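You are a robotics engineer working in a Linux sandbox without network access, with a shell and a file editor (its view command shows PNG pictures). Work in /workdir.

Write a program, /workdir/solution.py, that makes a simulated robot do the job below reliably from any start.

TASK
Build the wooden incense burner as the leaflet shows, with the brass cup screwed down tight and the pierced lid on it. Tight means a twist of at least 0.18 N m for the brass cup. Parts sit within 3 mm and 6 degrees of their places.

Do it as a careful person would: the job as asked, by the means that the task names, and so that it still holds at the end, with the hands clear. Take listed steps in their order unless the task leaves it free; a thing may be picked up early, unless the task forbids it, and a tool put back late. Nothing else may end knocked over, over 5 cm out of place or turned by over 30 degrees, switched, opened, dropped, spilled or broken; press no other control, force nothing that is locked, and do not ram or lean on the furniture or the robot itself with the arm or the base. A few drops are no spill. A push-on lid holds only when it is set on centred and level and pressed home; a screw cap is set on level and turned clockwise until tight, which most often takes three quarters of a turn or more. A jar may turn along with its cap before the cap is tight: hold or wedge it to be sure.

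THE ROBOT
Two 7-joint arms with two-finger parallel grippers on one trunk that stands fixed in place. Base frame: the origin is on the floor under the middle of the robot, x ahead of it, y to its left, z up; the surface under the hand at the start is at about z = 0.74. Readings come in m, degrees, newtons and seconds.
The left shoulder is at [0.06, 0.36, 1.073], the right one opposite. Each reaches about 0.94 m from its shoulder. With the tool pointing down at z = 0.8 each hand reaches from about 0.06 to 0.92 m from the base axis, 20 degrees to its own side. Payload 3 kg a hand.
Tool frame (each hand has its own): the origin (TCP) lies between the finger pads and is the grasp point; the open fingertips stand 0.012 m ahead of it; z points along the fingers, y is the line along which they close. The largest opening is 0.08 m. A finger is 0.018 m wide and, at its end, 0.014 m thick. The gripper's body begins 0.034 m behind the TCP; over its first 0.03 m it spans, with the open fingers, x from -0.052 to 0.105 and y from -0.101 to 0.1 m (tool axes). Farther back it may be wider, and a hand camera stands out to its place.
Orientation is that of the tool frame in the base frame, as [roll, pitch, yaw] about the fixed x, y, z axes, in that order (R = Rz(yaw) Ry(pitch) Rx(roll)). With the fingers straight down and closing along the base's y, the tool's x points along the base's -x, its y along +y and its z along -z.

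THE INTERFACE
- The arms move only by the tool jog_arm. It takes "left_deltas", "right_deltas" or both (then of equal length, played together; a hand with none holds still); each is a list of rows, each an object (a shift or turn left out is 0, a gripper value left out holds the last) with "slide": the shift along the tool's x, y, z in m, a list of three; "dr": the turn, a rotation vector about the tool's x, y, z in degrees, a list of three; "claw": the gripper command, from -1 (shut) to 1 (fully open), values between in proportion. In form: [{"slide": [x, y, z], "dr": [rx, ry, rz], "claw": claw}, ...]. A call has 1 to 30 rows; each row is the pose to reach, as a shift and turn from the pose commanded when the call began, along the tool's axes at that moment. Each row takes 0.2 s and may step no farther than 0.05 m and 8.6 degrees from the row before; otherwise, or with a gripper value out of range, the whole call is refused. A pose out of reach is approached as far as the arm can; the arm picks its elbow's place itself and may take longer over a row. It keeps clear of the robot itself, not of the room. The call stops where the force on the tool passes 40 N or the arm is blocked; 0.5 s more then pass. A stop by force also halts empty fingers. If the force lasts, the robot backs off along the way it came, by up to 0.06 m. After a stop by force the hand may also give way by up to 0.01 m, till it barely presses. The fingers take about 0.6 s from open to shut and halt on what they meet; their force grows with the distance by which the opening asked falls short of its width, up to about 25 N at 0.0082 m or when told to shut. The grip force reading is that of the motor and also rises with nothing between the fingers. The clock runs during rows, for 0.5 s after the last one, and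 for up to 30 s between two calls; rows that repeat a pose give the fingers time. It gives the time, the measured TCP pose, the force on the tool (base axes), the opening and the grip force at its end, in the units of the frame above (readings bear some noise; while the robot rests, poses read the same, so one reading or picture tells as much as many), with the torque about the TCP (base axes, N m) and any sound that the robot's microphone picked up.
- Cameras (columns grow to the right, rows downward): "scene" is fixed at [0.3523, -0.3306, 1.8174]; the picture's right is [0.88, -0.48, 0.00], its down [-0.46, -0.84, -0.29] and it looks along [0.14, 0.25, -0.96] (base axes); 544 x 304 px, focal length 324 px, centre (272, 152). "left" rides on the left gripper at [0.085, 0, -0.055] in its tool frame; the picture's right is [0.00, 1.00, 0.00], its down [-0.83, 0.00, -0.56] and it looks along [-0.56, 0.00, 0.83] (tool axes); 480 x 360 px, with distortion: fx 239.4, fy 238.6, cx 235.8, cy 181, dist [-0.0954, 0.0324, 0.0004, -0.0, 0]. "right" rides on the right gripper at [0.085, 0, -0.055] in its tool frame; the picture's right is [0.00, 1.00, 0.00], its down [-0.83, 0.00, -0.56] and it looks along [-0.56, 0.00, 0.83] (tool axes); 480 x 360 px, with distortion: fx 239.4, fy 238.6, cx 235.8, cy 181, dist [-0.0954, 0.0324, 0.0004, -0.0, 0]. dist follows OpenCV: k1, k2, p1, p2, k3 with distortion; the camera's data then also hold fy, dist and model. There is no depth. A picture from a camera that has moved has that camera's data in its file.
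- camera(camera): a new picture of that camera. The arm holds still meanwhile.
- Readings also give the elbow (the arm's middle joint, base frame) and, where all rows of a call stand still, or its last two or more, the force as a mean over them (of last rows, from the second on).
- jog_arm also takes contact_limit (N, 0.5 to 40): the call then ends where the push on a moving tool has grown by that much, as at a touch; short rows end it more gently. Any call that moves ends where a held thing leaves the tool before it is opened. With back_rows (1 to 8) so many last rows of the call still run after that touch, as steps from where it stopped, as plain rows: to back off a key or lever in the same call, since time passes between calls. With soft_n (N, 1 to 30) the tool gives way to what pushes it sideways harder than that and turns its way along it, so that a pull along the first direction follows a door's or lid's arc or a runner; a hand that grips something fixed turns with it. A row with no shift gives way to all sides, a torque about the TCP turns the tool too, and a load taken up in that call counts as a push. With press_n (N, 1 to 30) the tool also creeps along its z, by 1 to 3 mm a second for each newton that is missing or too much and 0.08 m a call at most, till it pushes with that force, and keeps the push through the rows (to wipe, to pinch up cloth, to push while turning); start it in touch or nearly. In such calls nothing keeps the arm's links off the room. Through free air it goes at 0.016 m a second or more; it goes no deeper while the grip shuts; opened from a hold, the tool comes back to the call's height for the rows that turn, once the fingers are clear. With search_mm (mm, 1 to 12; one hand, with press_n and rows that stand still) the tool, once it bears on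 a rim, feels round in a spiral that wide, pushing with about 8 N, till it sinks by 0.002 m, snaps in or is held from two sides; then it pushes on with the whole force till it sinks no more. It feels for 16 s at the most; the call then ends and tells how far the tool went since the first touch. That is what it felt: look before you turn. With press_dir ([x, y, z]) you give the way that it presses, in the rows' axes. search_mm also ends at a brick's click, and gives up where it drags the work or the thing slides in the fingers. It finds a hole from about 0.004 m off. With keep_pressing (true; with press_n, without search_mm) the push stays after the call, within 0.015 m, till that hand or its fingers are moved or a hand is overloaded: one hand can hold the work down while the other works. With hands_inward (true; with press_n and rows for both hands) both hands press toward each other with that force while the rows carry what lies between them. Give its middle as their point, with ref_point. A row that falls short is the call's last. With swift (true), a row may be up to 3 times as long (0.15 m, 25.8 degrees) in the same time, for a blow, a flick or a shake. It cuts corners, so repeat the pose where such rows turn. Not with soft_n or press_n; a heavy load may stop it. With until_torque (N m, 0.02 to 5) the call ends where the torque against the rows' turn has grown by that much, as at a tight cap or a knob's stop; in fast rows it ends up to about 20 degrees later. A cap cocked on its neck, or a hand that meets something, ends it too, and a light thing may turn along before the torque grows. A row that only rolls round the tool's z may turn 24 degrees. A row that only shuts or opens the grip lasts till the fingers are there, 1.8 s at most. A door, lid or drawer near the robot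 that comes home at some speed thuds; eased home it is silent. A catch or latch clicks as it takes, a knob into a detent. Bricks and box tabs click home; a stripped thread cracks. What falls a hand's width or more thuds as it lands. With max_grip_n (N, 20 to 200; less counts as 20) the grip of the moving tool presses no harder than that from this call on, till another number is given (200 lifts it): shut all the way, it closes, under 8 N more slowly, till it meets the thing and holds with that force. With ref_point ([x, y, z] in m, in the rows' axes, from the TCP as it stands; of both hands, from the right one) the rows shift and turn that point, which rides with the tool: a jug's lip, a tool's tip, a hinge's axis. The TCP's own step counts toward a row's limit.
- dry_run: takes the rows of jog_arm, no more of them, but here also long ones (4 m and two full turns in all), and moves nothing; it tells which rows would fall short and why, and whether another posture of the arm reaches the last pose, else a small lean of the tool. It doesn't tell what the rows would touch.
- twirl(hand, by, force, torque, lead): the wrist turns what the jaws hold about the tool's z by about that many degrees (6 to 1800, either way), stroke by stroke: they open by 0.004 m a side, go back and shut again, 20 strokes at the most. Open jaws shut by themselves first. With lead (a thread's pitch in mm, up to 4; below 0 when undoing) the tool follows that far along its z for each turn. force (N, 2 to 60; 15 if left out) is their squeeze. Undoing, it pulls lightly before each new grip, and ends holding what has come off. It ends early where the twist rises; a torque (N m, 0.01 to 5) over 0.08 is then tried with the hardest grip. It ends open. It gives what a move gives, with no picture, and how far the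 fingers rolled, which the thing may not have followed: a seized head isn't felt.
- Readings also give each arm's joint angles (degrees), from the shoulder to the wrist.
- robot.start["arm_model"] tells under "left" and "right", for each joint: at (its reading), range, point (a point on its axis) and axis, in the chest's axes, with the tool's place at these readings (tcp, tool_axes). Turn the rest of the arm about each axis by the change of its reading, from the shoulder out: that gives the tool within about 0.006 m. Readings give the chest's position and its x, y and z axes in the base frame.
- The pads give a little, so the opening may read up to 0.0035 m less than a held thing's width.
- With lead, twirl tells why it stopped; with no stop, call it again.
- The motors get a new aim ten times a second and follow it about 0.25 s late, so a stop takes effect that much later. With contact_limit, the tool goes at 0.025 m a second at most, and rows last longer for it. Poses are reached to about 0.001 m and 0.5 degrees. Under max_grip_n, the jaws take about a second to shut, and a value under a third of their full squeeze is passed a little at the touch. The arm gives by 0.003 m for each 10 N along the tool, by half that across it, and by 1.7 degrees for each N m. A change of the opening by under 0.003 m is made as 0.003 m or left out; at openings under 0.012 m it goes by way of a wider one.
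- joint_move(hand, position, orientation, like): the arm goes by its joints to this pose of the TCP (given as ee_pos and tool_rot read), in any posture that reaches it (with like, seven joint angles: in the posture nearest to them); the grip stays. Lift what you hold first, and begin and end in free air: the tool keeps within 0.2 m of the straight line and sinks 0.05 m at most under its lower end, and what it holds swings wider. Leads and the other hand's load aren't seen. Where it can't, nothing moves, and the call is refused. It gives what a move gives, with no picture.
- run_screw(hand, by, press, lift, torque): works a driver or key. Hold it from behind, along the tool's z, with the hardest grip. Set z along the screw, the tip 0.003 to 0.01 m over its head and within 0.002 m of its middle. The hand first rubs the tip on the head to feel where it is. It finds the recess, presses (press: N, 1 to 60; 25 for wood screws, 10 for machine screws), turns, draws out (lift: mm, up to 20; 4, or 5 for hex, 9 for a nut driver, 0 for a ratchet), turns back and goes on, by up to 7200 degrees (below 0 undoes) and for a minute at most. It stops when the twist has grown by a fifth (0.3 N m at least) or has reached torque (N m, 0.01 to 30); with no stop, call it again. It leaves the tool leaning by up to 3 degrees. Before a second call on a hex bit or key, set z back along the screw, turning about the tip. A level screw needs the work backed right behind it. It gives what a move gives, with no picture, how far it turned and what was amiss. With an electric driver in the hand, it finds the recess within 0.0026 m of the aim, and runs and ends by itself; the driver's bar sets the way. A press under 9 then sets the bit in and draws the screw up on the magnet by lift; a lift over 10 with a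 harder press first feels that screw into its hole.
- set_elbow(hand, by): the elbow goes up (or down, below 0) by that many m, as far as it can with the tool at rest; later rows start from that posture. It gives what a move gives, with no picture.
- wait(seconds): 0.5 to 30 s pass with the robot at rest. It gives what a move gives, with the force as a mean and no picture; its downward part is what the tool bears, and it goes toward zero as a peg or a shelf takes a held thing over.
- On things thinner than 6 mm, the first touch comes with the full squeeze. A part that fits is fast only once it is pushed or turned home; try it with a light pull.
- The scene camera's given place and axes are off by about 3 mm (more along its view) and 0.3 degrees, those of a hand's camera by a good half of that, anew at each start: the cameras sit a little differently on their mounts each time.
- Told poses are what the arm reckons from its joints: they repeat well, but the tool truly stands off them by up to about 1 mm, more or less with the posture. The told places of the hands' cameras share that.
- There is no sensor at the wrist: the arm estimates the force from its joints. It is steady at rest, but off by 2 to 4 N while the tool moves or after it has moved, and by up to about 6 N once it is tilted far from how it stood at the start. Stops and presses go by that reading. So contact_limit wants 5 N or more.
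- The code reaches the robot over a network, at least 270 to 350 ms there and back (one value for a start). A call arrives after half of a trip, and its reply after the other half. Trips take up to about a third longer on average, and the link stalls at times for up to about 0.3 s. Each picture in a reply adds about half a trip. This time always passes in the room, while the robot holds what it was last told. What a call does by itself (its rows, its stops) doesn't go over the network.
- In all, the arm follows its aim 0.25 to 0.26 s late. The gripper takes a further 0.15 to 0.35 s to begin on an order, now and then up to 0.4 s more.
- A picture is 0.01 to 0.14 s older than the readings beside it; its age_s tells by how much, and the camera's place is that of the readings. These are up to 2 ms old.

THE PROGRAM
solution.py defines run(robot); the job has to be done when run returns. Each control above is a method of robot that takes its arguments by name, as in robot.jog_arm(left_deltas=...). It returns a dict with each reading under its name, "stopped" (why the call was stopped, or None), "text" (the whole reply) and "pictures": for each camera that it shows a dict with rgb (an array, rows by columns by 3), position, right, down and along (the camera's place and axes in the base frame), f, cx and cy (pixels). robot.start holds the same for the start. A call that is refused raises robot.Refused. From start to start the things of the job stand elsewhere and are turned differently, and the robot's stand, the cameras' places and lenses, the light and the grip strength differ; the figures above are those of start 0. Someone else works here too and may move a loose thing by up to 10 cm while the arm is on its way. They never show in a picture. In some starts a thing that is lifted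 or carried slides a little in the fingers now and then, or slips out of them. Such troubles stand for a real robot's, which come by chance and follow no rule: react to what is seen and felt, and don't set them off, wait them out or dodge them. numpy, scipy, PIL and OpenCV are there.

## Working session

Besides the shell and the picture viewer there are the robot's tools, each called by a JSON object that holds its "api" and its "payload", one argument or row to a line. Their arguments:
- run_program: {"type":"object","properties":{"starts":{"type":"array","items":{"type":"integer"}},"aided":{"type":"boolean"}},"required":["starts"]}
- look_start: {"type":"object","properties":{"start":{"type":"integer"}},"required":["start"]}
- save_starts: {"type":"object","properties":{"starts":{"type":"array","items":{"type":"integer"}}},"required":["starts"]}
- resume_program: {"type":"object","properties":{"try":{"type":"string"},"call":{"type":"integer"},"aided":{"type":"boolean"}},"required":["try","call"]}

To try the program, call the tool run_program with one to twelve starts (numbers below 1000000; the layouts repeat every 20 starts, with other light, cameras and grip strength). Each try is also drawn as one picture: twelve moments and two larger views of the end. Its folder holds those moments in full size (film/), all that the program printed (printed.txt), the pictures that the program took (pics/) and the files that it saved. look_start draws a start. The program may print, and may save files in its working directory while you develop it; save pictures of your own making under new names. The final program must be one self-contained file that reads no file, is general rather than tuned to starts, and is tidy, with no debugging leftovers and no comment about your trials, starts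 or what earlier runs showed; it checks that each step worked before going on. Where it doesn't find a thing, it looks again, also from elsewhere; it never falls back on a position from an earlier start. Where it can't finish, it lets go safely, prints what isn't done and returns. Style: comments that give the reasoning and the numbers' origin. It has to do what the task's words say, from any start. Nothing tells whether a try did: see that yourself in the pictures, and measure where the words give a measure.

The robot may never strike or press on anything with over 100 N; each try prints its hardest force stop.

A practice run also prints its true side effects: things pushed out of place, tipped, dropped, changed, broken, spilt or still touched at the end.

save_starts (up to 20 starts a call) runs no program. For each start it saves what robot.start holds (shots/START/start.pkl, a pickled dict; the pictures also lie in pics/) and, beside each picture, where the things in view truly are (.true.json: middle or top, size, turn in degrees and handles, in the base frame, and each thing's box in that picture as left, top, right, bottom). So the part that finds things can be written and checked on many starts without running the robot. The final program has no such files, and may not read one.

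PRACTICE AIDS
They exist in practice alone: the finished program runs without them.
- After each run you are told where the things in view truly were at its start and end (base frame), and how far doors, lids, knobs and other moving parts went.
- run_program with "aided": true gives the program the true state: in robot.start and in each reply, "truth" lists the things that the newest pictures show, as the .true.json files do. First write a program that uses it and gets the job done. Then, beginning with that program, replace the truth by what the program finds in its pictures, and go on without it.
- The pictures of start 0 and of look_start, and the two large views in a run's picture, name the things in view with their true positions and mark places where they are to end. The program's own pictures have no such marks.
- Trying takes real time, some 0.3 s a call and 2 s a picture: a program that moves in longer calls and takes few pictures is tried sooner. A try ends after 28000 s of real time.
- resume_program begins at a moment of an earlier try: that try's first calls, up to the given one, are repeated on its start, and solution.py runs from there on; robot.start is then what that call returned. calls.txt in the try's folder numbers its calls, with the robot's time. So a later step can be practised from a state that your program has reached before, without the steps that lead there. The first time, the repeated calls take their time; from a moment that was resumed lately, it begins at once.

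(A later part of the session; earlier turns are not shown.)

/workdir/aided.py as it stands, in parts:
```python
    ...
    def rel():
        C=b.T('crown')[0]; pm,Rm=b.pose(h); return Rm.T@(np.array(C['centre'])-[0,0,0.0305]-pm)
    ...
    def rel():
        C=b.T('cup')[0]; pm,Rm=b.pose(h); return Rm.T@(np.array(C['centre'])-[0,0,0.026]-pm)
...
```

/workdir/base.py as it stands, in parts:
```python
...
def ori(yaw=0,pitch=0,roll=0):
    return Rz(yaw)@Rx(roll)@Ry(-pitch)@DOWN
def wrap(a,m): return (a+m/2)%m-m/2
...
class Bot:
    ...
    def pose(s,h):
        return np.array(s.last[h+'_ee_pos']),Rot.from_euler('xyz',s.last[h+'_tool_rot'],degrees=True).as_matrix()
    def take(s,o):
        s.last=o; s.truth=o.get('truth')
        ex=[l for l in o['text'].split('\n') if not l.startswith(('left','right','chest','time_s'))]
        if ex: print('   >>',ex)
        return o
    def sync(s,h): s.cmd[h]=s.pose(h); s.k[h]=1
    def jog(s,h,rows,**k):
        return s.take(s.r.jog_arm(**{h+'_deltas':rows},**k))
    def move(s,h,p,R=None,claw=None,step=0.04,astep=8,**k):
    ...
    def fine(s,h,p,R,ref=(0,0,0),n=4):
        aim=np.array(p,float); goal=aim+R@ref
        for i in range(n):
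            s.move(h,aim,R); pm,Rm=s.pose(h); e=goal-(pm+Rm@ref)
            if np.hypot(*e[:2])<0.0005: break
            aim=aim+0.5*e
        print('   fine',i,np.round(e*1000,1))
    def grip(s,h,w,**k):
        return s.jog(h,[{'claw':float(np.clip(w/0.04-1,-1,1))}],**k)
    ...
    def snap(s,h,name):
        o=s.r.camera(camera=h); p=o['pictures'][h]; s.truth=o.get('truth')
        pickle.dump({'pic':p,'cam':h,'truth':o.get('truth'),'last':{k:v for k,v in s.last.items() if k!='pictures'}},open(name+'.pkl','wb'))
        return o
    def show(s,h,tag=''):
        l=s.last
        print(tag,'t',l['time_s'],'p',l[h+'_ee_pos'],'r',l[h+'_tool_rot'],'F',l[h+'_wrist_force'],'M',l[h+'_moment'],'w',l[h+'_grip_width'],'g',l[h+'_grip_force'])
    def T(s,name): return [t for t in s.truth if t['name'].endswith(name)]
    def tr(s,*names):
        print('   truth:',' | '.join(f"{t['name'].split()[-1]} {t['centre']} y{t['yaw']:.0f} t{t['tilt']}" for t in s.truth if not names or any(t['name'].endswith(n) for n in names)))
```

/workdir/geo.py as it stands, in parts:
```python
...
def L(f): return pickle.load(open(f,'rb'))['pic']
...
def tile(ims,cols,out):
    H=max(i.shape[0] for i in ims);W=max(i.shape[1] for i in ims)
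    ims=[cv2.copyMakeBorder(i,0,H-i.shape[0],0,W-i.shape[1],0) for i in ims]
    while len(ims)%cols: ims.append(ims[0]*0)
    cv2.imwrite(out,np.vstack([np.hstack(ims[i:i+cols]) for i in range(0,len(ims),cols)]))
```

```bash
cd /workdir; D=$(ls -d runs/*/ | tail -1); head -n -22 $D/printed.txt | sed -E 's/pillar \[[0-9., -]*0.791\] y-?[0-9]+ t0( \| )?//g' | cut -c1-220; tail -2 $D/calls.txt
```

```text
   truth: foot [0.461, 0.072, 0.806] y98 t0 | rack [0.45, 0.28, 0.753] y-113 t0
   fine 0 [0.3 0.2 0.1]
   fine 0 [-0.2  0.3  0. ]
grip t 13.2 p [0.4241, 0.2159, 0.8119] r [179.8, -0.1, 156.9] F [-0.4, 0.1, 0.3] M [-0.11, 0.07, -0.03] w 0.0157 g 34.2
   fine 0 [-0.5  0.2 -0.3]
   truth: pillar [0.492, 0.048, 0.835] y-81 t0
[0.49262435 0.04816934 0.796     ]
   >> ["stopped in row 6 (left hand): the force on the tool changed by as much as was asked; the commanded pose now lies on the row's line, as far along as the tool got"]
down t 22.2 p [0.4935, 0.0483, 0.85] r [180.0, 0.0, -171.8] F [-0.4, -0.5, -0.8] M [0.11, -0.02, 0.04] w 0.0157 g 34.1
   truth: pillar [0.492, 0.048, 0.829] y-81 t0
   >> ['heard: thud', 'stops so far: 1, the hardest at 40 N', 'stopped in row 1 (left hand): the force on the tool passed its limit at 40 N (the readings are from after the stop); the commanded pose is now the measured o
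   >> ['stops so far: 1, the hardest at 40 N']
   truth: foot [0.452, 0.053, 0.806] y108 t0 | pillar [0.316, -0.179, 0.771] y160 t146
   >> ['stops so far: 1, the hardest at 40 N']
   >> ['stops so far: 1, the hardest at 40 N']
   truth: foot [0.452, 0.053, 0.806] y108 t0 | rack [0.45, 0.28, 0.753] y-113 t0
   >> ['stops so far: 1, the hardest at 40 N']
   fine 0 [-0.6  0.3 -0.1]
   >> ['stops so far: 1, the hardest at 40 N']
   >> ['stops so far: 1, the hardest at 40 N']
   fine 1 [0.  0.2 0.7]
   >> ['stops so far: 1, the hardest at 40 N']
grip t 33.1 p [0.4412, 0.2583, 0.8115] r [-179.7, 0.1, 156.9] F [-1.3, -0.7, 0.5] M [0.0, -0.03, -0.12] w 0.0157 g 34.1
   >> ['stops so far: 1, the hardest at 40 N']
   >> ['stops so far: 1, the hardest at 40 N']
   >> ['stops so far: 1, the hardest at 40 N']
   >> ['stops so far: 1, the hardest at 40 N']
   fine 0 [-0.3  0.1  0. ]
   truth: pillar [0.47, 0.088, 0.835] y-72 t1 | pillar [0.316, -0.179, 0.771] y160 t146
[0.46997711 0.08828206 0.796     ]
   >> ['stops so far: 1, the hardest at 40 N', "stopped in row 8 (left hand): the force on the tool changed by as much as was asked; the commanded pose now lies on the row's line, as far along as the tool got"]
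down t 43.1 p [0.4706, 0.0881, 0.8414] r [180.0, -0.1, -162.2] F [-1.0, -0.7, 2.4] M [0.21, 0.01, 0.08] w 0.0157 g 34.2
   truth: pillar [0.47, 0.088, 0.821] y-72 t1 | pillar [0.316, -0.179, 0.771] y160 t146
   >> ['stops so far: 1, the hardest at 40 N']
   >> ['stops so far: 1, the hardest at 40 N']
   truth: foot [0.452, 0.053, 0.806] y108 t0 | pillar [0.47, 0.088, 0.821] y-71 t0 | pillar [0.316, -0.179, 0.771] y160 t146
   >> ['stops so far: 1, the hardest at 40 N']
   >> ['stops so far: 1, the hardest at 40 N']
   truth: foot [0.452, 0.053, 0.806] y108 t0 | rack [0.45, 0.28, 0.753] y-113 t0
   >> ['stops so far: 1, the hardest at 40 N']
   fine 0 [ 0.  -0.6 -0.2]
   >> ['stops so far: 1, the hardest at 40 N']
   fine 0 [ 0.4  0.1 -0.2]
   >> ['stops so far: 1, the hardest at 40 N']
grip t 53.2 p [0.4585, 0.301, 0.8123] r [180.0, 0.0, 157.1] F [-1.0, -0.3, -0.3] M [-0.01, 0.12, -0.1] w 0.0157 g 33.9
   >> ['stops so far: 1, the hardest at 40 N']
   >> ['stops so far: 1, the hardest at 40 N']
   >> ['stops so far: 1, the hardest at 40 N']
   >> ['stops so far: 1, the hardest at 40 N']
   >> ['stops so far: 1, the hardest at 40 N']
   fine 1 [-0.2 -0.1  0.1]
   truth: pillar [0.434, 0.018, 0.835] y-72 t1 | pillar [0.47, 0.088, 0.821] y-71 t0 | pillar [0.316, -0.179, 0.771] y160 t146
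[0.43402289 0.01771794 0.796     ]
   >> ['stops so far: 1, the hardest at 40 N']
down t 64.0 p [0.4334, 0.0173, 0.8421] r [179.9, 0.0, -161.8] F [-1.5, 0.9, 3.8] M [-0.01, 0.12, 0.04] w 0.0157 g 34.1
   truth: pillar [0.434, 0.018, 0.821] y-72 t1 | pillar [0.47, 0.089, 0.821] y-72 t0 | pillar [0.316, -0.179, 0.771] y160 t146
   >> ['stops so far: 1, the hardest at 40 N']
   >> ['stops so far: 1, the hardest at 40 N']
   truth: foot [0.452, 0.053, 0.806] y108 t0 | pillar [0.434, 0.018, 0.821] y-72 t0 | pillar [0.47, 0.089, 0.821] y-72 t0 | pillar [0.316, -0.179, 0.771] y160 t146
   >> ['stops so far: 1, the hardest at 40 N']
   >> ['stops so far: 1, the hardest at 40 N']
   truth: foot [0.452, 0.053, 0.806] y108 t0 | rack [0.45, 0.28, 0.753] y-113 t0
   >> ['stops so far: 1, the hardest at 40 N']
   fine 0 [-0.3  0.   0. ]
   >> ['stops so far: 1, the hardest at 40 N']
   >> ['stops so far: 1, the hardest at 40 N']
   fine 1 [-0.3 -0.2  0.5]
   >> ['stops so far: 1, the hardest at 40 N']
grip t 75.7 p [0.4772, 0.3429, 0.8117] r [179.9, -0.1, 156.7] F [-0.8, -0.3, 0.2] M [0.09, -0.18, -0.13] w 0.0157 g 33.6
   >> ['stops so far: 1, the hardest at 40 N']
   >> ['stops so far: 1, the hardest at 40 N']
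   >> ['stops so far: 1, the hardest at 40 N']
   >> ['stops so far: 1, the hardest at 40 N']
   fine 0 [0.1 0.4 0. ]
   truth: pillar [0.416, 0.071, 0.835] y-71 t1 | pillar [0.434, 0.018, 0.821] y-72 t0 | pillar [0.47, 0.089, 0.821] y-72 t0 | pillar [0.316, -0.179, 0.771] y160 t146
[0.41671794 0.07097711 0.796     ]
   >> ['stops so far: 1, the hardest at 40 N', "stopped in row 8 (left hand): the force on the tool changed by as much as was asked; the commanded pose now lies on the row's line, as far along as the tool got"]
down t 85.9 p [0.4168, 0.0713, 0.8416] r [179.9, 0.0, -161.9] F [-1.5, -0.3, 2.5] M [-0.04, -0.07, 0.0] w 0.0157 g 33.9
   truth: pillar [0.416, 0.071, 0.821] y-71 t1 | pillar [0.434, 0.018, 0.821] y-72 t0 | pillar [0.47, 0.089, 0.821] y-72 t0 | pillar [0.316, -0.179, 0.771] y160 t146
   >> ['stops so far: 1, the hardest at 40 N']
   >> ['stops so far: 1, the hardest at 40 N']
   truth: foot [0.452, 0.053, 0.806] y108 t0 | pillar [0.416, 0.071, 0.821] y-71 t0 | pillar [0.434, 0.018, 0.821] y-72 t0 | pillar [0.47, 0.089, 0.821] y-72 t0 | pillar [0.316, -0.179, 0.771] y160 t146
   >> ['stops so far: 1, the hardest at 40 N']
   >> ['stops so far: 1, the hardest at 40 N']
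side (0.051000000000000004, -1)
   >> ['stops so far: 1, the hardest at 40 N']
   >> ['stops so far: 1, the hardest at 40 N']
   >> ['stops so far: 1, the hardest at 40 N']
   fine 0 [-0.2 -0.1 -0.2]
   >> ['stops so far: 1, the hardest at 40 N']
grip t 100.7 p [0.3887, -0.2687, 0.7724] r [158.6, -0.4, -154.2] F [-0.8, 1.0, -1.6] M [0.06, 0.08, 0.05] w 0.0058 g 33.7
   truth: foot [0.452, 0.053, 0.806] y108 t0 | crown [0.368, -0.228, 0.771] y-154 t0 | lid [0.516, -0.378, 0.766] y14 t0 | cup [0.532, -0.173, 0.766] y-162 t0
   >> ['stops so far: 1, the hardest at 40 N']
lift t 102.9 p [0.3886, -0.2688, 0.7921] r [158.5, -0.1, -153.8] F [0.6, 0.8, -2.7] M [0.02, 0.19, 0.09] w 0.0058 g 33.9
   truth: crown [0.368, -0.228, 0.79] y-154 t0
   >> ['stops so far: 1, the hardest at 40 N']
lift t 104.7 p [0.3891, -0.2687, 0.9222] r [158.6, -0.2, -153.8] F [-0.7, 1.2, -3.9] M [-0.13, -0.19, 0.17] w 0.0058 g 33.8
   truth: crown [0.368, -0.228, 0.92] y-154 t0
   >> ['stops so far: 1, the hardest at 40 N']
   truth: foot [0.452, 0.053, 0.806] y108 t0 | crown [0.452, 0.054, 0.92] y-162 t0
   >> ['stops so far: 1, the hardest at 40 N']
   >> ['stops so far: 1, the hardest at 40 N']
   >> ['stops so far: 1, the hardest at 40 N']
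   >> ['stops so far: 1, the hardest at 40 N']
   fine 3 [ 0.5 -0.2  0.4]
   truth: foot [0.452, 0.053, 0.806] y108 t0 | crown [0.452, 0.053, 0.906] y-162 t0
   >> ['stops so far: 1, the hardest at 40 N']
down1 t 115.7 p [0.4664, 0.0097, 0.8897] r [158.6, -0.2, -162.3] F [-0.8, 2.0, -2.8] M [-0.26, -0.07, -0.08] w 0.0058 g 34.3
   truth: foot [0.452, 0.053, 0.806] y108 t0 | crown [0.452, 0.053, 0.888] y-162 t0
   >> ['stops so far: 1, the hardest at 40 N']
down2 t 118.5 p [0.4668, 0.0093, 0.8783] r [158.4, -0.4, -162.2] F [-0.2, 1.3, 0.6] M [-0.13, 0.19, 0.12] w 0.0058 g 34.1
   truth: foot [0.452, 0.053, 0.806] y108 t0 | pillar [0.416, 0.071, 0.821] y-71 t1 | pillar [0.434, 0.018, 0.821] y-72 t0 | pillar [0.47, 0.089, 0.821] y-72 t0 | pillar [0.297, -0.184, 0.749] y138 t90 | crown [0.453, 0.
104 145.9 s jog_arm
105 146.2 s camera
```

```bash
cd /workdir; sed -i "s/l.startswith(('left','right','chest','time_s'))\]/l.startswith(('left','right','chest','time_s','stops so'))]; ex=[l.replace('the force on the tool changed by as much as was asked; the commanded pose now lies on the row\\\\'s line, as far along as the tool got','touch') for l in ex]/" base.py
cat base.py aided.py > solution.py; cat >> solution.py <<'E'
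def run(robot):
    b=Bot(robot) if 'left_ee_pos' in robot.start else None
    h='right'
    b.take(robot.wait(seconds=0.5)); b.show(h); b.tr('cup','foot')
    for i in range(4):
        o=b.take(robot.twirl(hand=h,by=360,force=20,torque=0.25,lead=1.25)); b.show(h); b.tr('cup','foot','crown')
        if 'twist' in o['text']: break
    b.snap(h,'tw')
E
python3 -c "import solution"
```

```text
(no output)
```

{"api": "resume_program", "payload": {
  "try": "runs/006_start17",
  "call": 105,
  "aided": true
}}

```text
start 17: the program ran to its end; ended at 268 s after 6 calls; force stops 1, the hardest at 40 N; side effects: none; picture: runs/007_start17/film.png
truly, at the start (base frame, m): burner foot middle [0.461, 0.072, 0.806], turned 98.0 degrees; brass pillar middle [0.477, 0.343, 0.791], turned -113.0 degrees; brass pillar middle [0.459, 0.301, 0.791], turned -113.0 degrees; brass pillar middle [0.441, 0.258, 0.791], turned -113.0 degrees; brass pillar middle [0.424, 0.216, 0.791], turned -113.0 degrees; burner crown middle [0.379, -0.212, 0.77], turned 172.0 degrees; pierced lid middle [0.516, -0.378, 0.766], turned 14.0 degrees; brass cup middle [0.532, -0.173, 0.766], turned -162.0 degrees; pillar rack middle [0.45, 0.28, 0.753], turned -113.0 degrees; leaflet middle [0.708, 0.073, 0.873], turned -94.0 degrees
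truly, at the end (base frame, m): burner foot middle [0.451, 0.049, 0.806], turned 103.0 degrees; brass pillar middle [0.418, 0.07, 0.821], turned -76.0 degrees; brass pillar middle [0.431, 0.016, 0.821], turned -76.0 degrees; brass pillar middle [0.472, 0.083, 0.821], turned -76.0 degrees; brass pillar middle [0.297, -0.184, 0.749], turned 138.0 degrees; burner crown middle [0.451, 0.049, 0.876], turned -167.0 degrees; brass cup middle [0.451, 0.049, 0.887], turned 171.0 degrees; pillar rack middle [0.45, 0.28, 0.753], turned -113.0 degrees; leaflet middle [0.708, 0.073, 0.873], turned -94.0 degrees
 t 147.8 p [0.4516, 0.0531, 0.9092] r [-179.7, 0.0, -134.9] F [0.2, 1.6, -1.7] M [-0.08, -0.09, 0.11] w 0.0522 g 34.0
   truth: foot [0.452, 0.053, 0.806] y108 t0 | cup [0.452, 0.053, 0.891] y177 t0
   >> ['fingers rolled: 360.0', 'strokes: 4']
 t 176.8 p [0.4522, 0.0522, 0.9072] r [-179.6, -0.2, -135.5] F [0.5, 1.5, -0.7] M [-0.06, -0.05, 0.22] w 0.0662 g 0.0
   truth: foot [0.452, 0.052, 0.806] y107 t0 | crown [0.452, 0.051, 0.877] y-163 t0 | cup [0.452, 0.052, 0.89] y176 t0
   >> ['fingers rolled: 360.0', 'strokes: 4']
 t 207.1 p [0.4519, 0.051, 0.9056] r [-179.4, 0.0, -135.9] F [1.4, 0.6, 0.9] M [0.07, 0.15, 0.04] w 0.0662 g 0.0
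   truth: foot [0.452, 0.051, 0.806] y105 t0 | crown [0.452, 0.05, 0.877] y-165 t0 | cup [0.452, 0.051, 0.889] y175 t0
   >> ['fingers rolled: 360.0', 'strokes: 4']
 t 236.8 p [0.4509, 0.0505, 0.9044] r [-178.4, -0.1, -136.2] F [0.5, -0.7, 0.1] M [0.17, -0.13, 0.04] w 0.0662 g 0.0
   truth: foot [0.451, 0.05, 0.806] y104 t0 | crown [0.452, 0.05, 0.877] y-166 t0 | cup [0.451, 0.05, 0.888] y174 t0
   >> ['fingers rolled: 360.0', 'strokes: 4']
 t 267.4 p [0.451, 0.0496, 0.9047] r [-178.4, -0.4, -136.4] F [0.0, 0.9, -0.5] M [0.09, -0.07, 0.14] w 0.0669 g 0.1
   truth: foot [0.451, 0.049, 0.806] y103 t0 | crown [0.451, 0.049, 0.876] y-167 t0 | cup [0.451, 0.049, 0.887] y171 t0
```

```bash
cd /workdir; tail -2 runs/007_start17/calls.txt; cat base.py aided.py > solution.py; cat >> solution.py <<'E'
def run(robot):
    b=Bot(robot)
    h='right'
    for i in range(4):
        o=b.take(robot.twirl(hand=h,by=360,force=20,lead=1.0)); b.show(h); b.tr('cup','foot','crown')
        if o['fingers rolled']<350: break
    print({k:v for k,v in o.items() if not k.startswith(('left','right','chest','text','truth'))})
    b.sync(h)
    b.grip(h,0,max_grip_n=200); b.show(h)
    for i in range(12):
        b.jog(h,[{'dr':[0,0,2.5]},{'dr':[0,0,5]}]); b.show(h); b.tr('cup','foot')
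    b.snap(h,'tw')
E
```

```text
110 267.4 s twirl
111 267.8 s camera
```

{"api": "resume_program", "payload": {
  "try": "runs/007_start17",
  "call": 111,
  "aided": true
}}

```text
start 17: the program ran to its end; ended at 409 s after 18 calls; force stops 0; side effects: burner cup is still touched; picture: runs/008_start17/film.png
truly, at the start (base frame, m): burner foot middle [0.461, 0.072, 0.806], turned 98.0 degrees; brass pillar middle [0.477, 0.343, 0.791], turned -113.0 degrees; brass pillar middle [0.459, 0.301, 0.791], turned -113.0 degrees; brass pillar middle [0.441, 0.258, 0.791], turned -113.0 degrees; brass pillar middle [0.424, 0.216, 0.791], turned -113.0 degrees; burner crown middle [0.379, -0.212, 0.77], turned 172.0 degrees; pierced lid middle [0.516, -0.378, 0.766], turned 14.0 degrees; brass cup middle [0.532, -0.173, 0.766], turned -162.0 degrees; pillar rack middle [0.45, 0.28, 0.753], turned -113.0 degrees; leaflet middle [0.708, 0.073, 0.873], turned -94.0 degrees
truly, at the end (base frame, m): burner foot middle [0.445, 0.051, 0.806], turned 71.0 degrees; brass pillar middle [0.428, 0.087, 0.821], turned -109.0 degrees; brass pillar middle [0.41, 0.034, 0.821], turned -109.0 degrees; brass pillar middle [0.481, 0.068, 0.821], turned -109.0 degrees; brass pillar middle [0.297, -0.184, 0.749], turned 138.0 degrees; burner crown middle [0.445, 0.051, 0.876], turned 161.0 degrees; pierced lid middle [0.516, -0.378, 0.766], turned 14.0 degrees; brass cup middle [0.445, 0.051, 0.887], turned 108.0 degrees; pillar rack middle [0.45, 0.28, 0.753], turned -113.0 degrees; leaflet middle [0.708, 0.073, 0.873], turned -94.0 degrees
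ures': {}}
 t 393.6 p [0.4415, 0.0518, 0.908] r [-178.6, -0.2, -136.2] F [0.3, -0.8, -0.6] M [0.17, -0.03, -0.02] w 0.0512 g 34.3
 t 394.8 p [0.441, 0.0517, 0.9079] r [-178.7, -0.2, -140.7] F [-0.5, -1.3, -1.2] M [0.2, 0.1, 0.43] w 0.0512 g 33.9
   truth: foot [0.444, 0.054, 0.806] y125 t0 | cup [0.444, 0.054, 0.887] y163 t0
 t 396.1 p [0.4411, 0.0518, 0.9079] r [-178.9, -0.1, -146.2] F [-3.0, -1.1, -1.2] M [0.24, -0.04, 0.28] w 0.0512 g 33.8
   truth: foot [0.444, 0.054, 0.806] y120 t0 | cup [0.444, 0.054, 0.887] y158 t0
 t 397.3 p [0.4408, 0.0523, 0.9079] r [-178.9, 0.1, -151.0] F [-3.3, -1.5, -0.6] M [0.38, -0.03, 0.26] w 0.0512 g 34.0
   truth: foot [0.444, 0.054, 0.806] y115 t0 | cup [0.444, 0.054, 0.887] y153 t0
 t 398.5 p [0.4412, 0.0526, 0.908] r [-178.9, 0.2, -155.9] F [-1.8, 1.5, -0.3] M [0.31, 0.19, 0.43] w 0.0512 g 34.0
   truth: foot [0.445, 0.054, 0.806] y110 t0 | cup [0.445, 0.054, 0.887] y148 t0
 t 399.8 p [0.4412, 0.0522, 0.9078] r [-178.9, 0.4, -160.9] F [-0.2, 2.1, 0.2] M [0.27, 0.35, 0.21] w 0.0512 g 34.1
   truth: foot [0.445, 0.053, 0.806] y105 t0 | cup [0.445, 0.053, 0.887] y143 t0
 t 401.0 p [0.4416, 0.0525, 0.9078] r [-178.9, 0.4, -165.7] F [-1.3, 1.7, -0.5] M [0.17, -0.05, 0.08] w 0.0512 g 34.3
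   truth: foot [0.446, 0.053, 0.806] y101 t0 | cup [0.446, 0.053, 0.887] y138 t0
 t 402.2 p [0.4409, 0.053, 0.9078] r [-178.9, 0.5, -171.2] F [-2.5, 0.8, -0.3] M [0.35, -0.08, 0.08] w 0.0512 g 34.3
   truth: foot [0.445, 0.053, 0.806] y95 t0 | cup [0.445, 0.053, 0.887] y133 t0
 t 403.5 p [0.4415, 0.0521, 0.9076] r [-178.9, 0.6, -176.1] F [-1.5, 1.0, 0.1] M [0.55, -0.17, 0.23] w 0.0512 g 33.8
   truth: foot [0.446, 0.052, 0.806] y90 t0 | cup [0.446, 0.052, 0.887] y128 t0
 t 404.8 p [0.441, 0.0529, 0.9077] r [-179.0, 0.8, 179.2] F [-1.2, 2.3, 0.1] M [0.23, -0.01, 0.19] w 0.0512 g 33.5
   truth: foot [0.445, 0.053, 0.806] y86 t0 | cup [0.445, 0.053, 0.887] y123 t0
 t 406.0 p [0.4407, 0.0528, 0.9077] r [-179.1, 1.1, 173.8] F [-2.1, 2.3, -0.8] M [0.12, -0.3, 0.25] w 0.0512 g 33.6
   truth: foot [0.445, 0.052, 0.806] y80 t0 | cup [0.445, 0.052, 0.887] y118 t0
 t 407.2 p [0.4413, 0.0525, 0.9077] r [-179.2, 1.0, 168.6] F [-1.3, 3.3, -1.4] M [0.28, -0.13, 0.25] w 0.0512 g 33.8
   truth: foot [0.445, 0.051, 0.806] y75 t0 | cup [0.445, 0.051, 0.887] y113 t0
 t 408.5 p [0.4412, 0.0526, 0.9076] r [-179.2, 1.2, 164.1] F [-0.9, 1.8, -0.5] M [0.12, -0.08, 0.28] w 0.0512 g 33.9
   truth: foot [0.445, 0.051, 0.806] y71 t0 | cup [0.445, 0.051, 0.887] y108 t0
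```

```bash
cd /workdir; D=$(ls -d runs/*/ | tail -1); head -n -17 $D/printed.txt | cut -c1-320
```

```text
   >> ['fingers rolled: 360.0', 'strokes: 4']
 t 297.7 p [0.4489, 0.05, 0.9056] r [-177.7, -0.5, -136.9] F [0.2, 1.2, 0.6] M [-0.21, -0.25, 0.05] w 0.0659 g 0.1
   truth: foot [0.449, 0.051, 0.806] y126 t0 | crown [0.45, 0.051, 0.876] y-144 t0 | cup [0.449, 0.051, 0.887] y169 t0
   >> ['fingers rolled: 360.0', 'strokes: 4']
 t 328.8 p [0.4473, 0.0503, 0.9069] r [-177.9, -0.6, -136.6] F [-0.1, 1.3, -1.4] M [-0.04, -0.03, 0.11] w 0.0666 g 0.1
   truth: foot [0.448, 0.051, 0.806] y127 t0 | crown [0.449, 0.05, 0.876] y-143 t0 | cup [0.448, 0.051, 0.887] y167 t0
   >> ['fingers rolled: 360.0', 'strokes: 4']
 t 360.2 p [0.4442, 0.0513, 0.9077] r [-178.0, -0.5, -136.5] F [0.4, 0.2, -1.2] M [0.03, -0.12, 0.26] w 0.0656 g 0.0
   truth: foot [0.446, 0.053, 0.806] y129 t0 | crown [0.447, 0.052, 0.876] y-142 t0 | cup [0.446, 0.053, 0.887] y168 t0
   >> ['fingers rolled: 360.0', 'strokes: 4']
 t 391.7 p [0.4415, 0.0517, 0.9079] r [-178.5, -0.2, -136.3] F [0.0, -0.4, -0.3] M [0.06, -0.06, -0.06] w 0.0662 g 0.0
   truth: foot [0.444, 0.055, 0.806] y129 t0 | crown [0.445, 0.054, 0.876] y-141 t0 | cup [0.444, 0.055, 0.887] y168 t0
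{'stopped': None, 'time_s': 391.7, 'stops so far': '1, the hardest at 40 N', 'fingers rolled': 360.0, 'strokes': 4, 'pictures': {}}
 t 393.6 p [0.4415, 0.0518, 0.908] r [-178.6, -0.2, -136.2] F [0.3, -0.8, -0.6] M [0.17, -0.03, -0.02] w 0.0512 g 34.3
 t 394.8 p [0.441, 0.0517, 0.9079] r [-178.7, -0.2, -140.7] F [-0.5, -1.3, -1.2] M [0.2, 0.1, 0.43] w 0.0512 g 33.9
   truth: foot [0.444, 0.054, 0.806] y125 t0 | cup [0.444, 0.054, 0.887] y163 t0
 t 396.1 p [0.4411, 0.0518, 0.9079] r [-178.9, -0.1, -146.2] F [-3.0, -1.1, -1.2] M [0.24, -0.04, 0.28] w 0.0512 g 33.8
   truth: foot [0.444, 0.054, 0.806] y120 t0 | cup [0.444, 0.054, 0.887] y158 t0
 t 397.3 p [0.4408, 0.0523, 0.9079] r [-178.9, 0.1, -151.0] F [-3.3, -1.5, -0.6] M [0.38, -0.03, 0.26] w 0.0512 g 34.0
   truth: foot [0.444, 0.054, 0.806] y115 t0 | cup [0.444, 0.054, 0.887] y153 t0
 t 398.5 p [0.4412, 0.0526, 0.908] r [-178.9, 0.2, -155.9] F [-1.8, 1.5, -0.3] M [0.31, 0.19, 0.43] w 0.0512 g 34.0
```

```bash
cd /workdir; tail -1 runs/008_start17/calls.txt; cat base.py aided.py > solution.py; cat >> solution.py <<'E'
def run(robot):
    b=Bot(robot)
    h='right'
    def avg(tag,n=8):
        M=[];F=[]
        for i in range(n):
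            o=b.take(robot.wait(seconds=0.5)); M.append(o[h+'_moment']); F.append(o[h+'_wrist_force'])
        f=b.T('foot')[0]; c=b.T('cup')[0]
        print(tag,'Mz %.2f sd %.2f'%(np.mean(M,0)[2],np.std(M,0)[2]),'F',np.mean(F,0).round(1),'z',o[h+'_ee_pos'][2],'yaw',o[h+'_tool_rot'][2],'foot',f['yaw'],'rel',wrap(c['yaw']-f['yaw'],360),c['centre'][2])
    b.grip(h,0.07)
    c=np.array(b.T('cup')[0]['centre']); b.move(h,c+[0,0,0.016],ori(100)); b.fine(h,c+[0,0,0.016],ori(100)); avg('open ccw')
    b.move(h,c+[0,0,0.016],ori(90)); avg('open cw')
    b.grip(h,0); avg('shut')
    b.jog(h,[{'dr':[0,0,2.5]},{'dr':[0,0,5]}]); avg('p0')
    for p in (10,10,20,20,28,28,28):
        b.jog(h,[{}]*6+[{'dr':[0,0,2*i]} for i in range(1,9)],press_n=p,keep_pressing=True); avg(f'p{p}')
    b.grip(h,0.07); avg('open')
    b.snap(h,'tw')
E
```

```text
129 408.8 s camera
```

{"api": "resume_program", "payload": {
  "try": "runs/008_start17",
  "call": 129,
  "aided": true
}}

```text
start 17: the program ran to its end; ended at 581 s after 111 calls; force stops 0; side effects: burner crown is still touched; burner cup is still touched; picture: runs/009_start17/film.png
truly, at the start (base frame, m): burner foot middle [0.461, 0.072, 0.806], turned 98.0 degrees; brass pillar middle [0.477, 0.343, 0.791], turned -113.0 degrees; brass pillar middle [0.459, 0.301, 0.791], turned -113.0 degrees; brass pillar middle [0.441, 0.258, 0.791], turned -113.0 degrees; brass pillar middle [0.424, 0.216, 0.791], turned -113.0 degrees; burner crown middle [0.379, -0.212, 0.77], turned 172.0 degrees; pierced lid middle [0.516, -0.378, 0.766], turned 14.0 degrees; brass cup middle [0.532, -0.173, 0.766], turned -162.0 degrees; pillar rack middle [0.45, 0.28, 0.753], turned -113.0 degrees; leaflet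 middle [0.708, 0.073, 0.873], turned -94.0 degrees
truly, at the end (base frame, m): burner foot middle [0.445, 0.055, 0.806], turned 42.0 degrees; brass pillar middle [0.448, 0.095, 0.821], turned -138.0 degrees; brass pillar middle [0.406, 0.058, 0.821], turned -138.0 degrees; brass pillar middle [0.485, 0.053, 0.821], turned -138.0 degrees; brass pillar middle [0.297, -0.184, 0.749], turned 138.0 degrees; burner crown middle [0.445, 0.055, 0.876], turned 131.0 degrees; pierced lid middle [0.516, -0.378, 0.766], turned 14.0 degrees; brass cup middle [0.445, 0.055, 0.887], turned 35.0 degrees; pillar rack middle [0.45, 0.28, 0.753], turned -113.0 degrees; leaflet middle [0.708, 0.073, 0.873], turned -94.0 degrees
   fine 0 [-0.1  0.4 -0.2]
open ccw Mz 0.11 sd 0.01 F [ 0.8  0.6 -0.1] z 0.9032 yaw -80.4 foot 71.0 rel 37.0 0.887
open cw Mz 0.12 sd 0.01 F [1.1 0.4 0.5] z 0.9031 yaw -90.2 foot 71.0 rel 37.0 0.887
shut Mz 0.15 sd 0.01 F [1.1 0.2 0.7] z 0.903 yaw -90.2 foot 71.0 rel 37.0 0.887
p0 Mz 0.05 sd 0.02 F [ 2.5 -0.7 -0.3] z 0.903 yaw -95.0 foot 66.0 rel 37.0 0.887
p10 Mz 0.24 sd 0.10 F [ 0.   0.9 10.4] z 0.903 yaw -110.8 foot 59.0 rel 29.0 0.887
p10 Mz 0.31 sd 0.10 F [1.1 1.7 9.8] z 0.9025 yaw -126.9 foot 49.0 rel 23.0 0.887
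p20 Mz 0.21 sd 0.04 F [-1.   0.8 19. ] z 0.8978 yaw -142.9 foot 48.0 rel 22.0 0.887
p20 Mz 0.62 sd 0.13 F [-0.3  2.  19.5] z 0.897 yaw -158.8 foot 45.0 rel 12.0 0.887
p28 Mz 0.06 sd 0.02 F [ 1.3 -0.6 26.7] z 0.8858 yaw -175.3 foot 45.0 rel 12.0 0.887
p28 Mz 0.41 sd 0.09 F [ 1.5 -1.7 27.7] z 0.879 yaw 169.2 foot 44.0 rel 7.0 0.887
p28 Mz 0.53 sd 0.13 F [ 1.3 -0.8 26.9] z 0.8788 yaw 153.6 foot 42.0 rel -7.0 0.887
open Mz 0.34 sd 0.02 F [-0.6 -2.6 28.8] z 0.8789 yaw 152.8 foot 42.0 rel -7.0 0.887
```

```bash
cd /workdir; cat base.py aided.py > solution.py; cat >> solution.py <<'E'
def run(robot):
    b=Bot(robot)
    h='right'
    def steps(tag,n,d,**k):
        M=[];rel=[];fo=[];y=[]
        for i in range(n):
            o=b.jog(h,[{'dr':[0,0,d]}],**k); M.append(o[h+'_moment'][2])
            f=b.T('foot')[0]; c=b.T('cup')[0]; rel.append(int(wrap(c['yaw']-f['yaw'],360))); fo.append(int(f['yaw'])); y.append(round(wrap(o[h+'_tool_rot'][2]+d*(i+1),360),1))
        print(tag,'Mz %.2f sd %.2f'%(np.mean(M),np.std(M)),M,'\n  rel',rel,'\n  foot',fo,'\n  y',y,'z',o[h+'_ee_pos'][2],o[h+'_wrist_force'])
    b.grip(h,0.07)
    c=np.array(b.T('cup')[0]['centre']); b.move(h,c+[0,0,0.016],ori(150)); b.fine(h,c+[0,0,0.016],ori(150))
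    steps('open',20,2)
    b.grip(h,0)
    steps('p0',20,2)
    b.jog(h,[{}]*6,press_n=10,keep_pressing=True)
    steps('p10',15,2,press_n=10,keep_pressing=True)
    steps('p10',20,2,press_n=10,keep_pressing=True)
    steps('p10 back',20,-2,press_n=10,keep_pressing=True)
    b.grip(h,0.07)
    steps('open back',10,-2)
E
```

```text
(no output)
```

{"api": "resume_program", "payload": {
  "try": "runs/008_start17",
  "call": 129,
  "aided": true
}}

```text
start 17: the program ran to its end; ended at 534 s after 114 calls; force stops 0; side effects: burner crown is still touched; picture: runs/010_start17/film.png
truly, at the start (base frame, m): burner foot middle [0.461, 0.072, 0.806], turned 98.0 degrees; brass pillar middle [0.477, 0.343, 0.791], turned -113.0 degrees; brass pillar middle [0.459, 0.301, 0.791], turned -113.0 degrees; brass pillar middle [0.441, 0.258, 0.791], turned -113.0 degrees; brass pillar middle [0.424, 0.216, 0.791], turned -113.0 degrees; burner crown middle [0.379, -0.212, 0.77], turned 172.0 degrees; pierced lid middle [0.516, -0.378, 0.766], turned 14.0 degrees; brass cup middle [0.532, -0.173, 0.766], turned -162.0 degrees; pillar rack middle [0.45, 0.28, 0.753], turned -113.0 degrees; leaflet middle [0.708, 0.073, 0.873], turned -94.0 degrees
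truly, at the end (base frame, m): burner foot middle [0.445, 0.052, 0.806], turned 6.0 degrees; brass pillar middle [0.47, 0.082, 0.821], turned -174.0 degrees; brass pillar middle [0.476, 0.027, 0.821], turned -174.0 degrees; brass pillar middle [0.297, -0.184, 0.749], turned 138.0 degrees; burner crown middle [0.445, 0.052, 0.876], turned 95.0 degrees; brass cup middle [0.445, 0.052, 0.887], turned 57.0 degrees; pillar rack middle [0.45, 0.28, 0.753], turned -113.0 degrees; leaflet middle [0.708, 0.073, 0.873], turned -94.0 degrees
7, 37, 37, 37, 37, 37, 37, 37, 37, 37, 37, 37] 
  foot [71, 71, 71, 71, 71, 71, 71, 71, 71, 71, 71, 71, 71, 71, 71, 71, 71, 71, 71, 71] 
  y [-30.2, -30.0, -30.3, -30.3, -30.0, -30.0, -30.3, -30.2, -29.9, -29.9, -29.9, -30.1, -29.9, -29.9, -29.9, -30.2, -30.0, -30.2, -30.1, -30.3] z 0.9025 [-0.1, 0.7, -0.6]
p0 Mz 0.30 sd 0.10 [0.22, 0.42, 0.3, 0.46, 0.33, 0.44, 0.51, 0.37, 0.22, 0.15, 0.22, 0.3, 0.18, 0.26, 0.29, 0.32, 0.36, 0.18, 0.18, 0.2] 
  rel [38, 37, 37, 37, 37, 37, 37, 36, 36, 36, 36, 36, 36, 36, 36, 36, 36, 35, 35, 36] 
  foot [69, 68, 66, 64, 62, 60, 58, 57, 55, 53, 51, 49, 47, 45, 43, 41, 39, 38, 36, 33] 
  y [-69.6, -69.6, -69.7, -69.8, -69.8, -69.8, -69.7, -69.5, -69.6, -69.7, -69.7, -69.7, -69.7, -70.1, -69.8, -69.9, -69.7, -69.4, -69.7, -70.1] z 0.9023 [1.9, 0.1, -0.7]
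p10 Mz 0.63 sd 0.10 [0.63, 0.66, 0.61, 0.75, 0.59, 0.55, 0.61, 0.57, 0.55, 0.73, 0.52, 0.66, 0.48, 0.59, 0.89] 
  rel [35, 33, 31, 29, 28, 27, 27, 25, 26, 26, 25, 25, 24, 24, 24] 
  foot [33, 33, 33, 33, 32, 31, 29, 29, 27, 25, 24, 22, 21, 19, 18] 
  y [-109.3, -109.3, -109.0, -108.8, -109.1, -108.8, -109.2, -109.0, -109.1, -109.1, -109.3, -109.2, -109.2, -109.2, -108.9] z 0.9016 [0.9, 0.3, 10.3]
p10 Mz 0.61 sd 0.10 [0.54, 0.66, 0.59, 0.43, 0.63, 0.64, 0.64, 0.55, 0.56, 0.35, 0.71, 0.58, 0.52, 0.82, 0.65, 0.76, 0.67, 0.68, 0.67, 0.58] 
  rel [24, 24, 24, 24, 24, 23, 23, 23, 23, 22, 23, 22, 22, 22, 22, 23, 21, 21, 21, 22] 
  foot [16, 15, 13, 11, 10, 9, 8, 8, 8, 8, 7, 6, 4, 2, 0, -2, -3, -5, -7, -9] 
  y [-139.2, -138.8, -139.1, -139.4, -138.8, -138.8, -139.1, -139.2, -139.2, -139.5, -139.1, -139.0, -139.2, -139.0, -139.2, -139.0, -139.1, -139.3, -139.2, -139.2] z 0.8998 [2.3, -1.9, 8.3]
p10 back Mz -0.31 sd 0.11 [-0.32, -0.44, -0.38, -0.4, -0.3, -0.22, -0.48, -0.39, -0.32, -0.31, -0.28, -0.4, -0.41, -0.28, -0.37, -0.33, -0.12, -0.32, -0.15, -0.05] 
  rel [22, 23, 23, 23, 23, 24, 25, 27, 29, 30, 33, 35, 37, 39, 41, 43, 45, 47, 49, 51] 
  foot [-9, -9, -7, -5, -3, -2, -1, -1, -1, -1, -1, -1, -1, -1, -1, -1, -1, -1, -1, -1] 
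  y [178.9, 178.4, 178.7, 179.0, 178.8, 178.8, 178.6, 178.6, 178.9, 178.6, 178.8, 178.9, 178.8, 179.1, 179.0, 179.1, 179.1, 179.0, 179.4, 179.0] z 0.8998 [-0.2, -0.6, 11.3]
open back Mz -0.00 sd 0.16 [0.24, 0.15, 0.18, 0.08, -0.07, 0.06, -0.11, -0.3, -0.11, -0.14] 
  rel [51, 51, 51, 51, 51, 51, 51, 51, 51, 51] 
  foot [0, 0, 0, 0, 0, 0, 1, 2, 4, 6] 
  y [-140.3, -140.1, -140.1, -140.0, -140.5, -140.4, -140.7, -140.9, -140.8, -140.6] z 0.895 [-1.7, 0.0, 3.3]
```

```bash
cd /workdir; D=$(ls -d runs/*/ | tail -1); head -n 9 $D/printed.txt | cut -c1-320
```

```text
   fine 3 [-0.7 -0.4 -0.1]
open Mz 0.07 sd 0.07 [0.12, 0.08, 0.01, -0.01, 0.01, 0.18, 0.04, 0.07, 0.12, 0.11, 0.04, 0.05, -0.04, 0.0, 0.21, 0.03, 0.14, 0.03, 0.07, 0.17] 
  rel [37, 37, 37, 37, 37, 37, 37, 37, 37, 37, 37, 37, 37, 37, 37, 37, 37, 37, 37, 37] 
  foot [71, 71, 71, 71, 71, 71, 71, 71, 71, 71, 71, 71, 71, 71, 71, 71, 71, 71, 71, 71] 
  y [-30.2, -30.0, -30.3, -30.3, -30.0, -30.0, -30.3, -30.2, -29.9, -29.9, -29.9, -30.1, -29.9, -29.9, -29.9, -30.2, -30.0, -30.2, -30.1, -30.3] z 0.9025 [-0.1, 0.7, -0.6]
p0 Mz 0.30 sd 0.10 [0.22, 0.42, 0.3, 0.46, 0.33, 0.44, 0.51, 0.37, 0.22, 0.15, 0.22, 0.3, 0.18, 0.26, 0.29, 0.32, 0.36, 0.18, 0.18, 0.2] 
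  rel [38, 37, 37, 37, 37, 37, 37, 36, 36, 36, 36, 36, 36, 36, 36, 36, 36, 35, 35, 36] 
  foot [69, 68, 66, 64, 62, 60, 58, 57, 55, 53, 51, 49, 47, 45, 43, 41, 39, 38, 36, 33] 
  y [-69.6, -69.6, -69.7, -69.8, -69.8, -69.8, -69.7, -69.5, -69.6, -69.7, -69.7, -69.7, -69.7, -70.1, -69.8, -69.9, -69.7, -69.4, -69.7, -70.1] z 0.9023 [1.9, 0.1, -0.7]
```

```bash
cd /workdir; grep camera runs/006_start17/calls.txt | tr '\n' ';'; cat base.py aided.py > solution.py; cat >> solution.py <<'E'
def run(robot):
    b=Bot(robot)
    h='left'
    p0,R=b.pose(h); R=ori(8); print(p0)
    for d in [(0,0),(-.7,0),(-1.4,0),(-2.1,0),(-2.8,0),(.7,0),(1.4,0),(2.1,0),(0,.7),(0,1.4),(0,2.1),(0,-.7),(0,-1.4),(0,-2.1)]:
        p=p0+np.r_[d,0]/1000
        b.fine(h,p,R,(0,0,.056))
        o=b.move(h,p-[0,0,0.016],R,step=0.002,contact_limit=12)
        pm,Rm=b.pose(h)
        print(d,'tip',((pm+Rm[:,2]*0.056-p0+[0,0,0.060])*1000).round(1),o[h+'_wrist_force'],[(t['centre'],t['tilt']) for t in b.T('pillar') if t['centre'][2]>0.8], b.T('foot')[0]['centre'],o[h+'_grip_width'])
        b.move(h,p,R,step=0.004)
E
```

```text
2 2.0 s camera;4 4.4 s camera;8 9.5 s camera;16 20.0 s camera;22 28.4 s camera;31 40.1 s camera;37 49.3 s camera;46 61.5 s camera;52 71.0 s camera;61 82.8 s camera;65 88.7 s camera;68 93.4 s camera;70 95.5 s camera;74 101.1 s camera;77 105.1 s camera;83 112.7 s camera;85 116.1 s camera;87 118.8 s camera;91 124.9 s camera;94 129.5 s camera;101 141.5 s camera;103 143.0 s camera;105 146.2 s camera;
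```

{"api": "resume_program", "payload": {
  "try": "runs/006_start17",
  "call": 15,
  "aided": true
}}

```text
start 17: the program ran to its end; ended at 107 s after 58 calls; force stops 0; side effects: burner pillar is still touched; picture: runs/011_start17/film.png
truly, at the start (base frame, m): burner foot middle [0.461, 0.072, 0.806], turned 98.0 degrees; brass pillar middle [0.477, 0.343, 0.791], turned -113.0 degrees; brass pillar middle [0.459, 0.301, 0.791], turned -113.0 degrees; brass pillar middle [0.441, 0.258, 0.791], turned -113.0 degrees; brass pillar middle [0.424, 0.216, 0.791], turned -113.0 degrees; burner crown middle [0.379, -0.212, 0.77], turned 172.0 degrees; pierced lid middle [0.516, -0.378, 0.766], turned 14.0 degrees; brass cup middle [0.532, -0.173, 0.766], turned -162.0 degrees; pillar rack middle [0.45, 0.28, 0.753], turned -113.0 degrees; leaflet middle [0.708, 0.073, 0.873], turned -94.0 degrees
truly, at the end (base frame, m): burner foot middle [0.459, 0.071, 0.806], turned 96.0 degrees; brass pillar middle [0.477, 0.343, 0.791], turned -113.0 degrees; brass pillar middle [0.459, 0.301, 0.791], turned -113.0 degrees; brass pillar middle [0.441, 0.258, 0.791], turned -113.0 degrees; brass pillar middle [0.491, 0.046, 0.835], turned -81.0 degrees; burner crown middle [0.379, -0.212, 0.77], turned 172.0 degrees; pierced lid middle [0.516, -0.378, 0.766], turned 14.0 degrees; brass cup middle [0.532, -0.173, 0.766], turned -162.0 degrees; leaflet middle [0.708, 0.073, 0.873], turned -94.0 degrees; pillar rack middle [0.45, 0.28, 0.753], turned -113.0 degrees
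[0.4929 0.0481 0.8563]
   fine 0 [ 0.2 -0.1  0.2]
(0, 0) tip [  0.7   0.  -10.4] [-2.8, 1.5, 4.0] [([0.493, 0.048, 0.821], 0)] [0.461, 0.072, 0.806] 0.0157
   fine 0 [-0.1 -0.3  1. ]
(-0.7, 0) tip [ -0.1   0.1 -10.5] [-2.2, 0.1, 2.6] [([0.492, 0.048, 0.821], 0)] [0.461, 0.072, 0.806] 0.0157
   fine 1 [ 0.4 -0.1 -0.6]
(-1.4, 0) tip [ -1.2  -0.  -10.3] [-2.1, 1.3, 3.2] [([0.491, 0.048, 0.821], 0)] [0.461, 0.072, 0.806] 0.0157
   fine 3 [0.5 0.3 0.2]
(-2.1, 0) tip [ -2.   -0.3 -10.5] [-1.1, 1.7, 5.3] [([0.49, 0.048, 0.821], 0)] [0.46, 0.072, 0.806] 0.0157
   fine 0 [-0.3  0.3  0.4]
(-2.8, 0) tip [ -2.   -0.2 -10.6] [-1.9, -0.1, 4.1] [([0.49, 0.048, 0.821], 1)] [0.46, 0.072, 0.806] 0.0157
   fine 1 [0.  0.5 0. ]
   >> ['stopped in row 7 (left hand): touch']
(0.7, 0) tip [ 1.2  0.4 -0.7] [-1.3, 0.2, 1.0] [([0.494, 0.048, 0.831], 1)] [0.459, 0.072, 0.806] 0.0157
   fine 0 [0.3 0.3 0.2]
   >> ['stopped in row 6 (left hand): touch']
(1.4, 0) tip [ 1.1 -0.1 -1.1] [-0.6, 0.4, 1.4] [([0.493, 0.048, 0.83], 1)] [0.459, 0.072, 0.806] 0.0157
   fine 3 [ 0.1  0.1 -0.2]
   >> ['stopped in row 7 (left hand): touch']
(2.1, 0) tip [ 3.   0.1 -0.8] [-0.4, 0.7, 1.5] [([0.494, 0.048, 0.831], 2)] [0.459, 0.072, 0.806] 0.0157
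   fine 1 [-0.3  0.3  0.1]
(0, 0.7) tip [ -0.2   0.7 -10.6] [-1.7, 1.2, 3.6] [([0.491, 0.049, 0.821], 2)] [0.459, 0.073, 0.806] 0.0157
   fine 2 [-0.2 -0.3 -0.5]
(0, 1.4) tip [  0.6   1.3 -10.6] [-0.9, 0.4, 2.8] [([0.492, 0.049, 0.821], 2)] [0.459, 0.073, 0.806] 0.0157
   fine 3 [-1.1 -0.3 -0.7]
(0, 2.1) tip [  0.1   1.8 -10.5] [-1.7, 0.6, 3.1] [([0.492, 0.049, 0.821], 2)] [0.459, 0.073, 0.806] 0.0157
   fine 0 [-0.1 -0.1  0.3]
   >> ['stopped in row 7 (left hand): touch']
(0, -0.7) tip [ 0.6  0.1 -3.4] [0.4, 0.1, -0.5] [([0.492, 0.048, 0.828], 3)] [0.459, 0.072, 0.806] 0.0157
   fine 1 [ 0.4  0.  -0.4]
(0, -1.4) tip [ -0.2  -1.9 -10.5] [-1.6, 1.0, 4.5] [([0.491, 0.046, 0.821], 2)] [0.459, 0.072, 0.806] 0.0157
   fine 1 [ 0.2 -0.4 -0.6]
(0, -2.1) tip [ -0.2  -2.6 -10.7] [-1.8, -0.3, 3.0] [([0.491, 0.046, 0.821], 2)] [0.459, 0.071, 0.806] 0.0157
```

```bash
cd /workdir; python3 -c "
from geo import *
def crop(f,x0,x1,y0,y1,s=5):
    im=L(f)['rgb'][:,:,::-1]; im=(255*(im/255.)**0.5).astype(np.uint8)
    c=cv2.resize(im[y0:y1,x0:x1],None,fx=s,fy=s,interpolation=cv2.INTER_CUBIC)
    for x in range((x0+9)//10*10,x1,10):
        u=int((x-x0+.5)*s); cv2.line(c,(u,0),(u,6),(0,255,255)); cv2.putText(c,str(x),(u-12,18),0,0.4,(0,255,255))
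        for y in range((y0+9)//10*10,y1,10): c[int((y-y0+.5)*s),u]=(0,255,255)
    for y in range((y0+9)//10*10,y1,10):
        v=int((y-y0+.5)*s); cv2.putText(c,str(y),(0,v+4),0,0.4,(0,255,255))
    return c
f='runs/003_start14/cup0.pkl'
tile([crop(f,40,170,230,360,6),crop(f,310,440,230,360,6)],2,'v/a.png')
"
```

```text
(no output)
```

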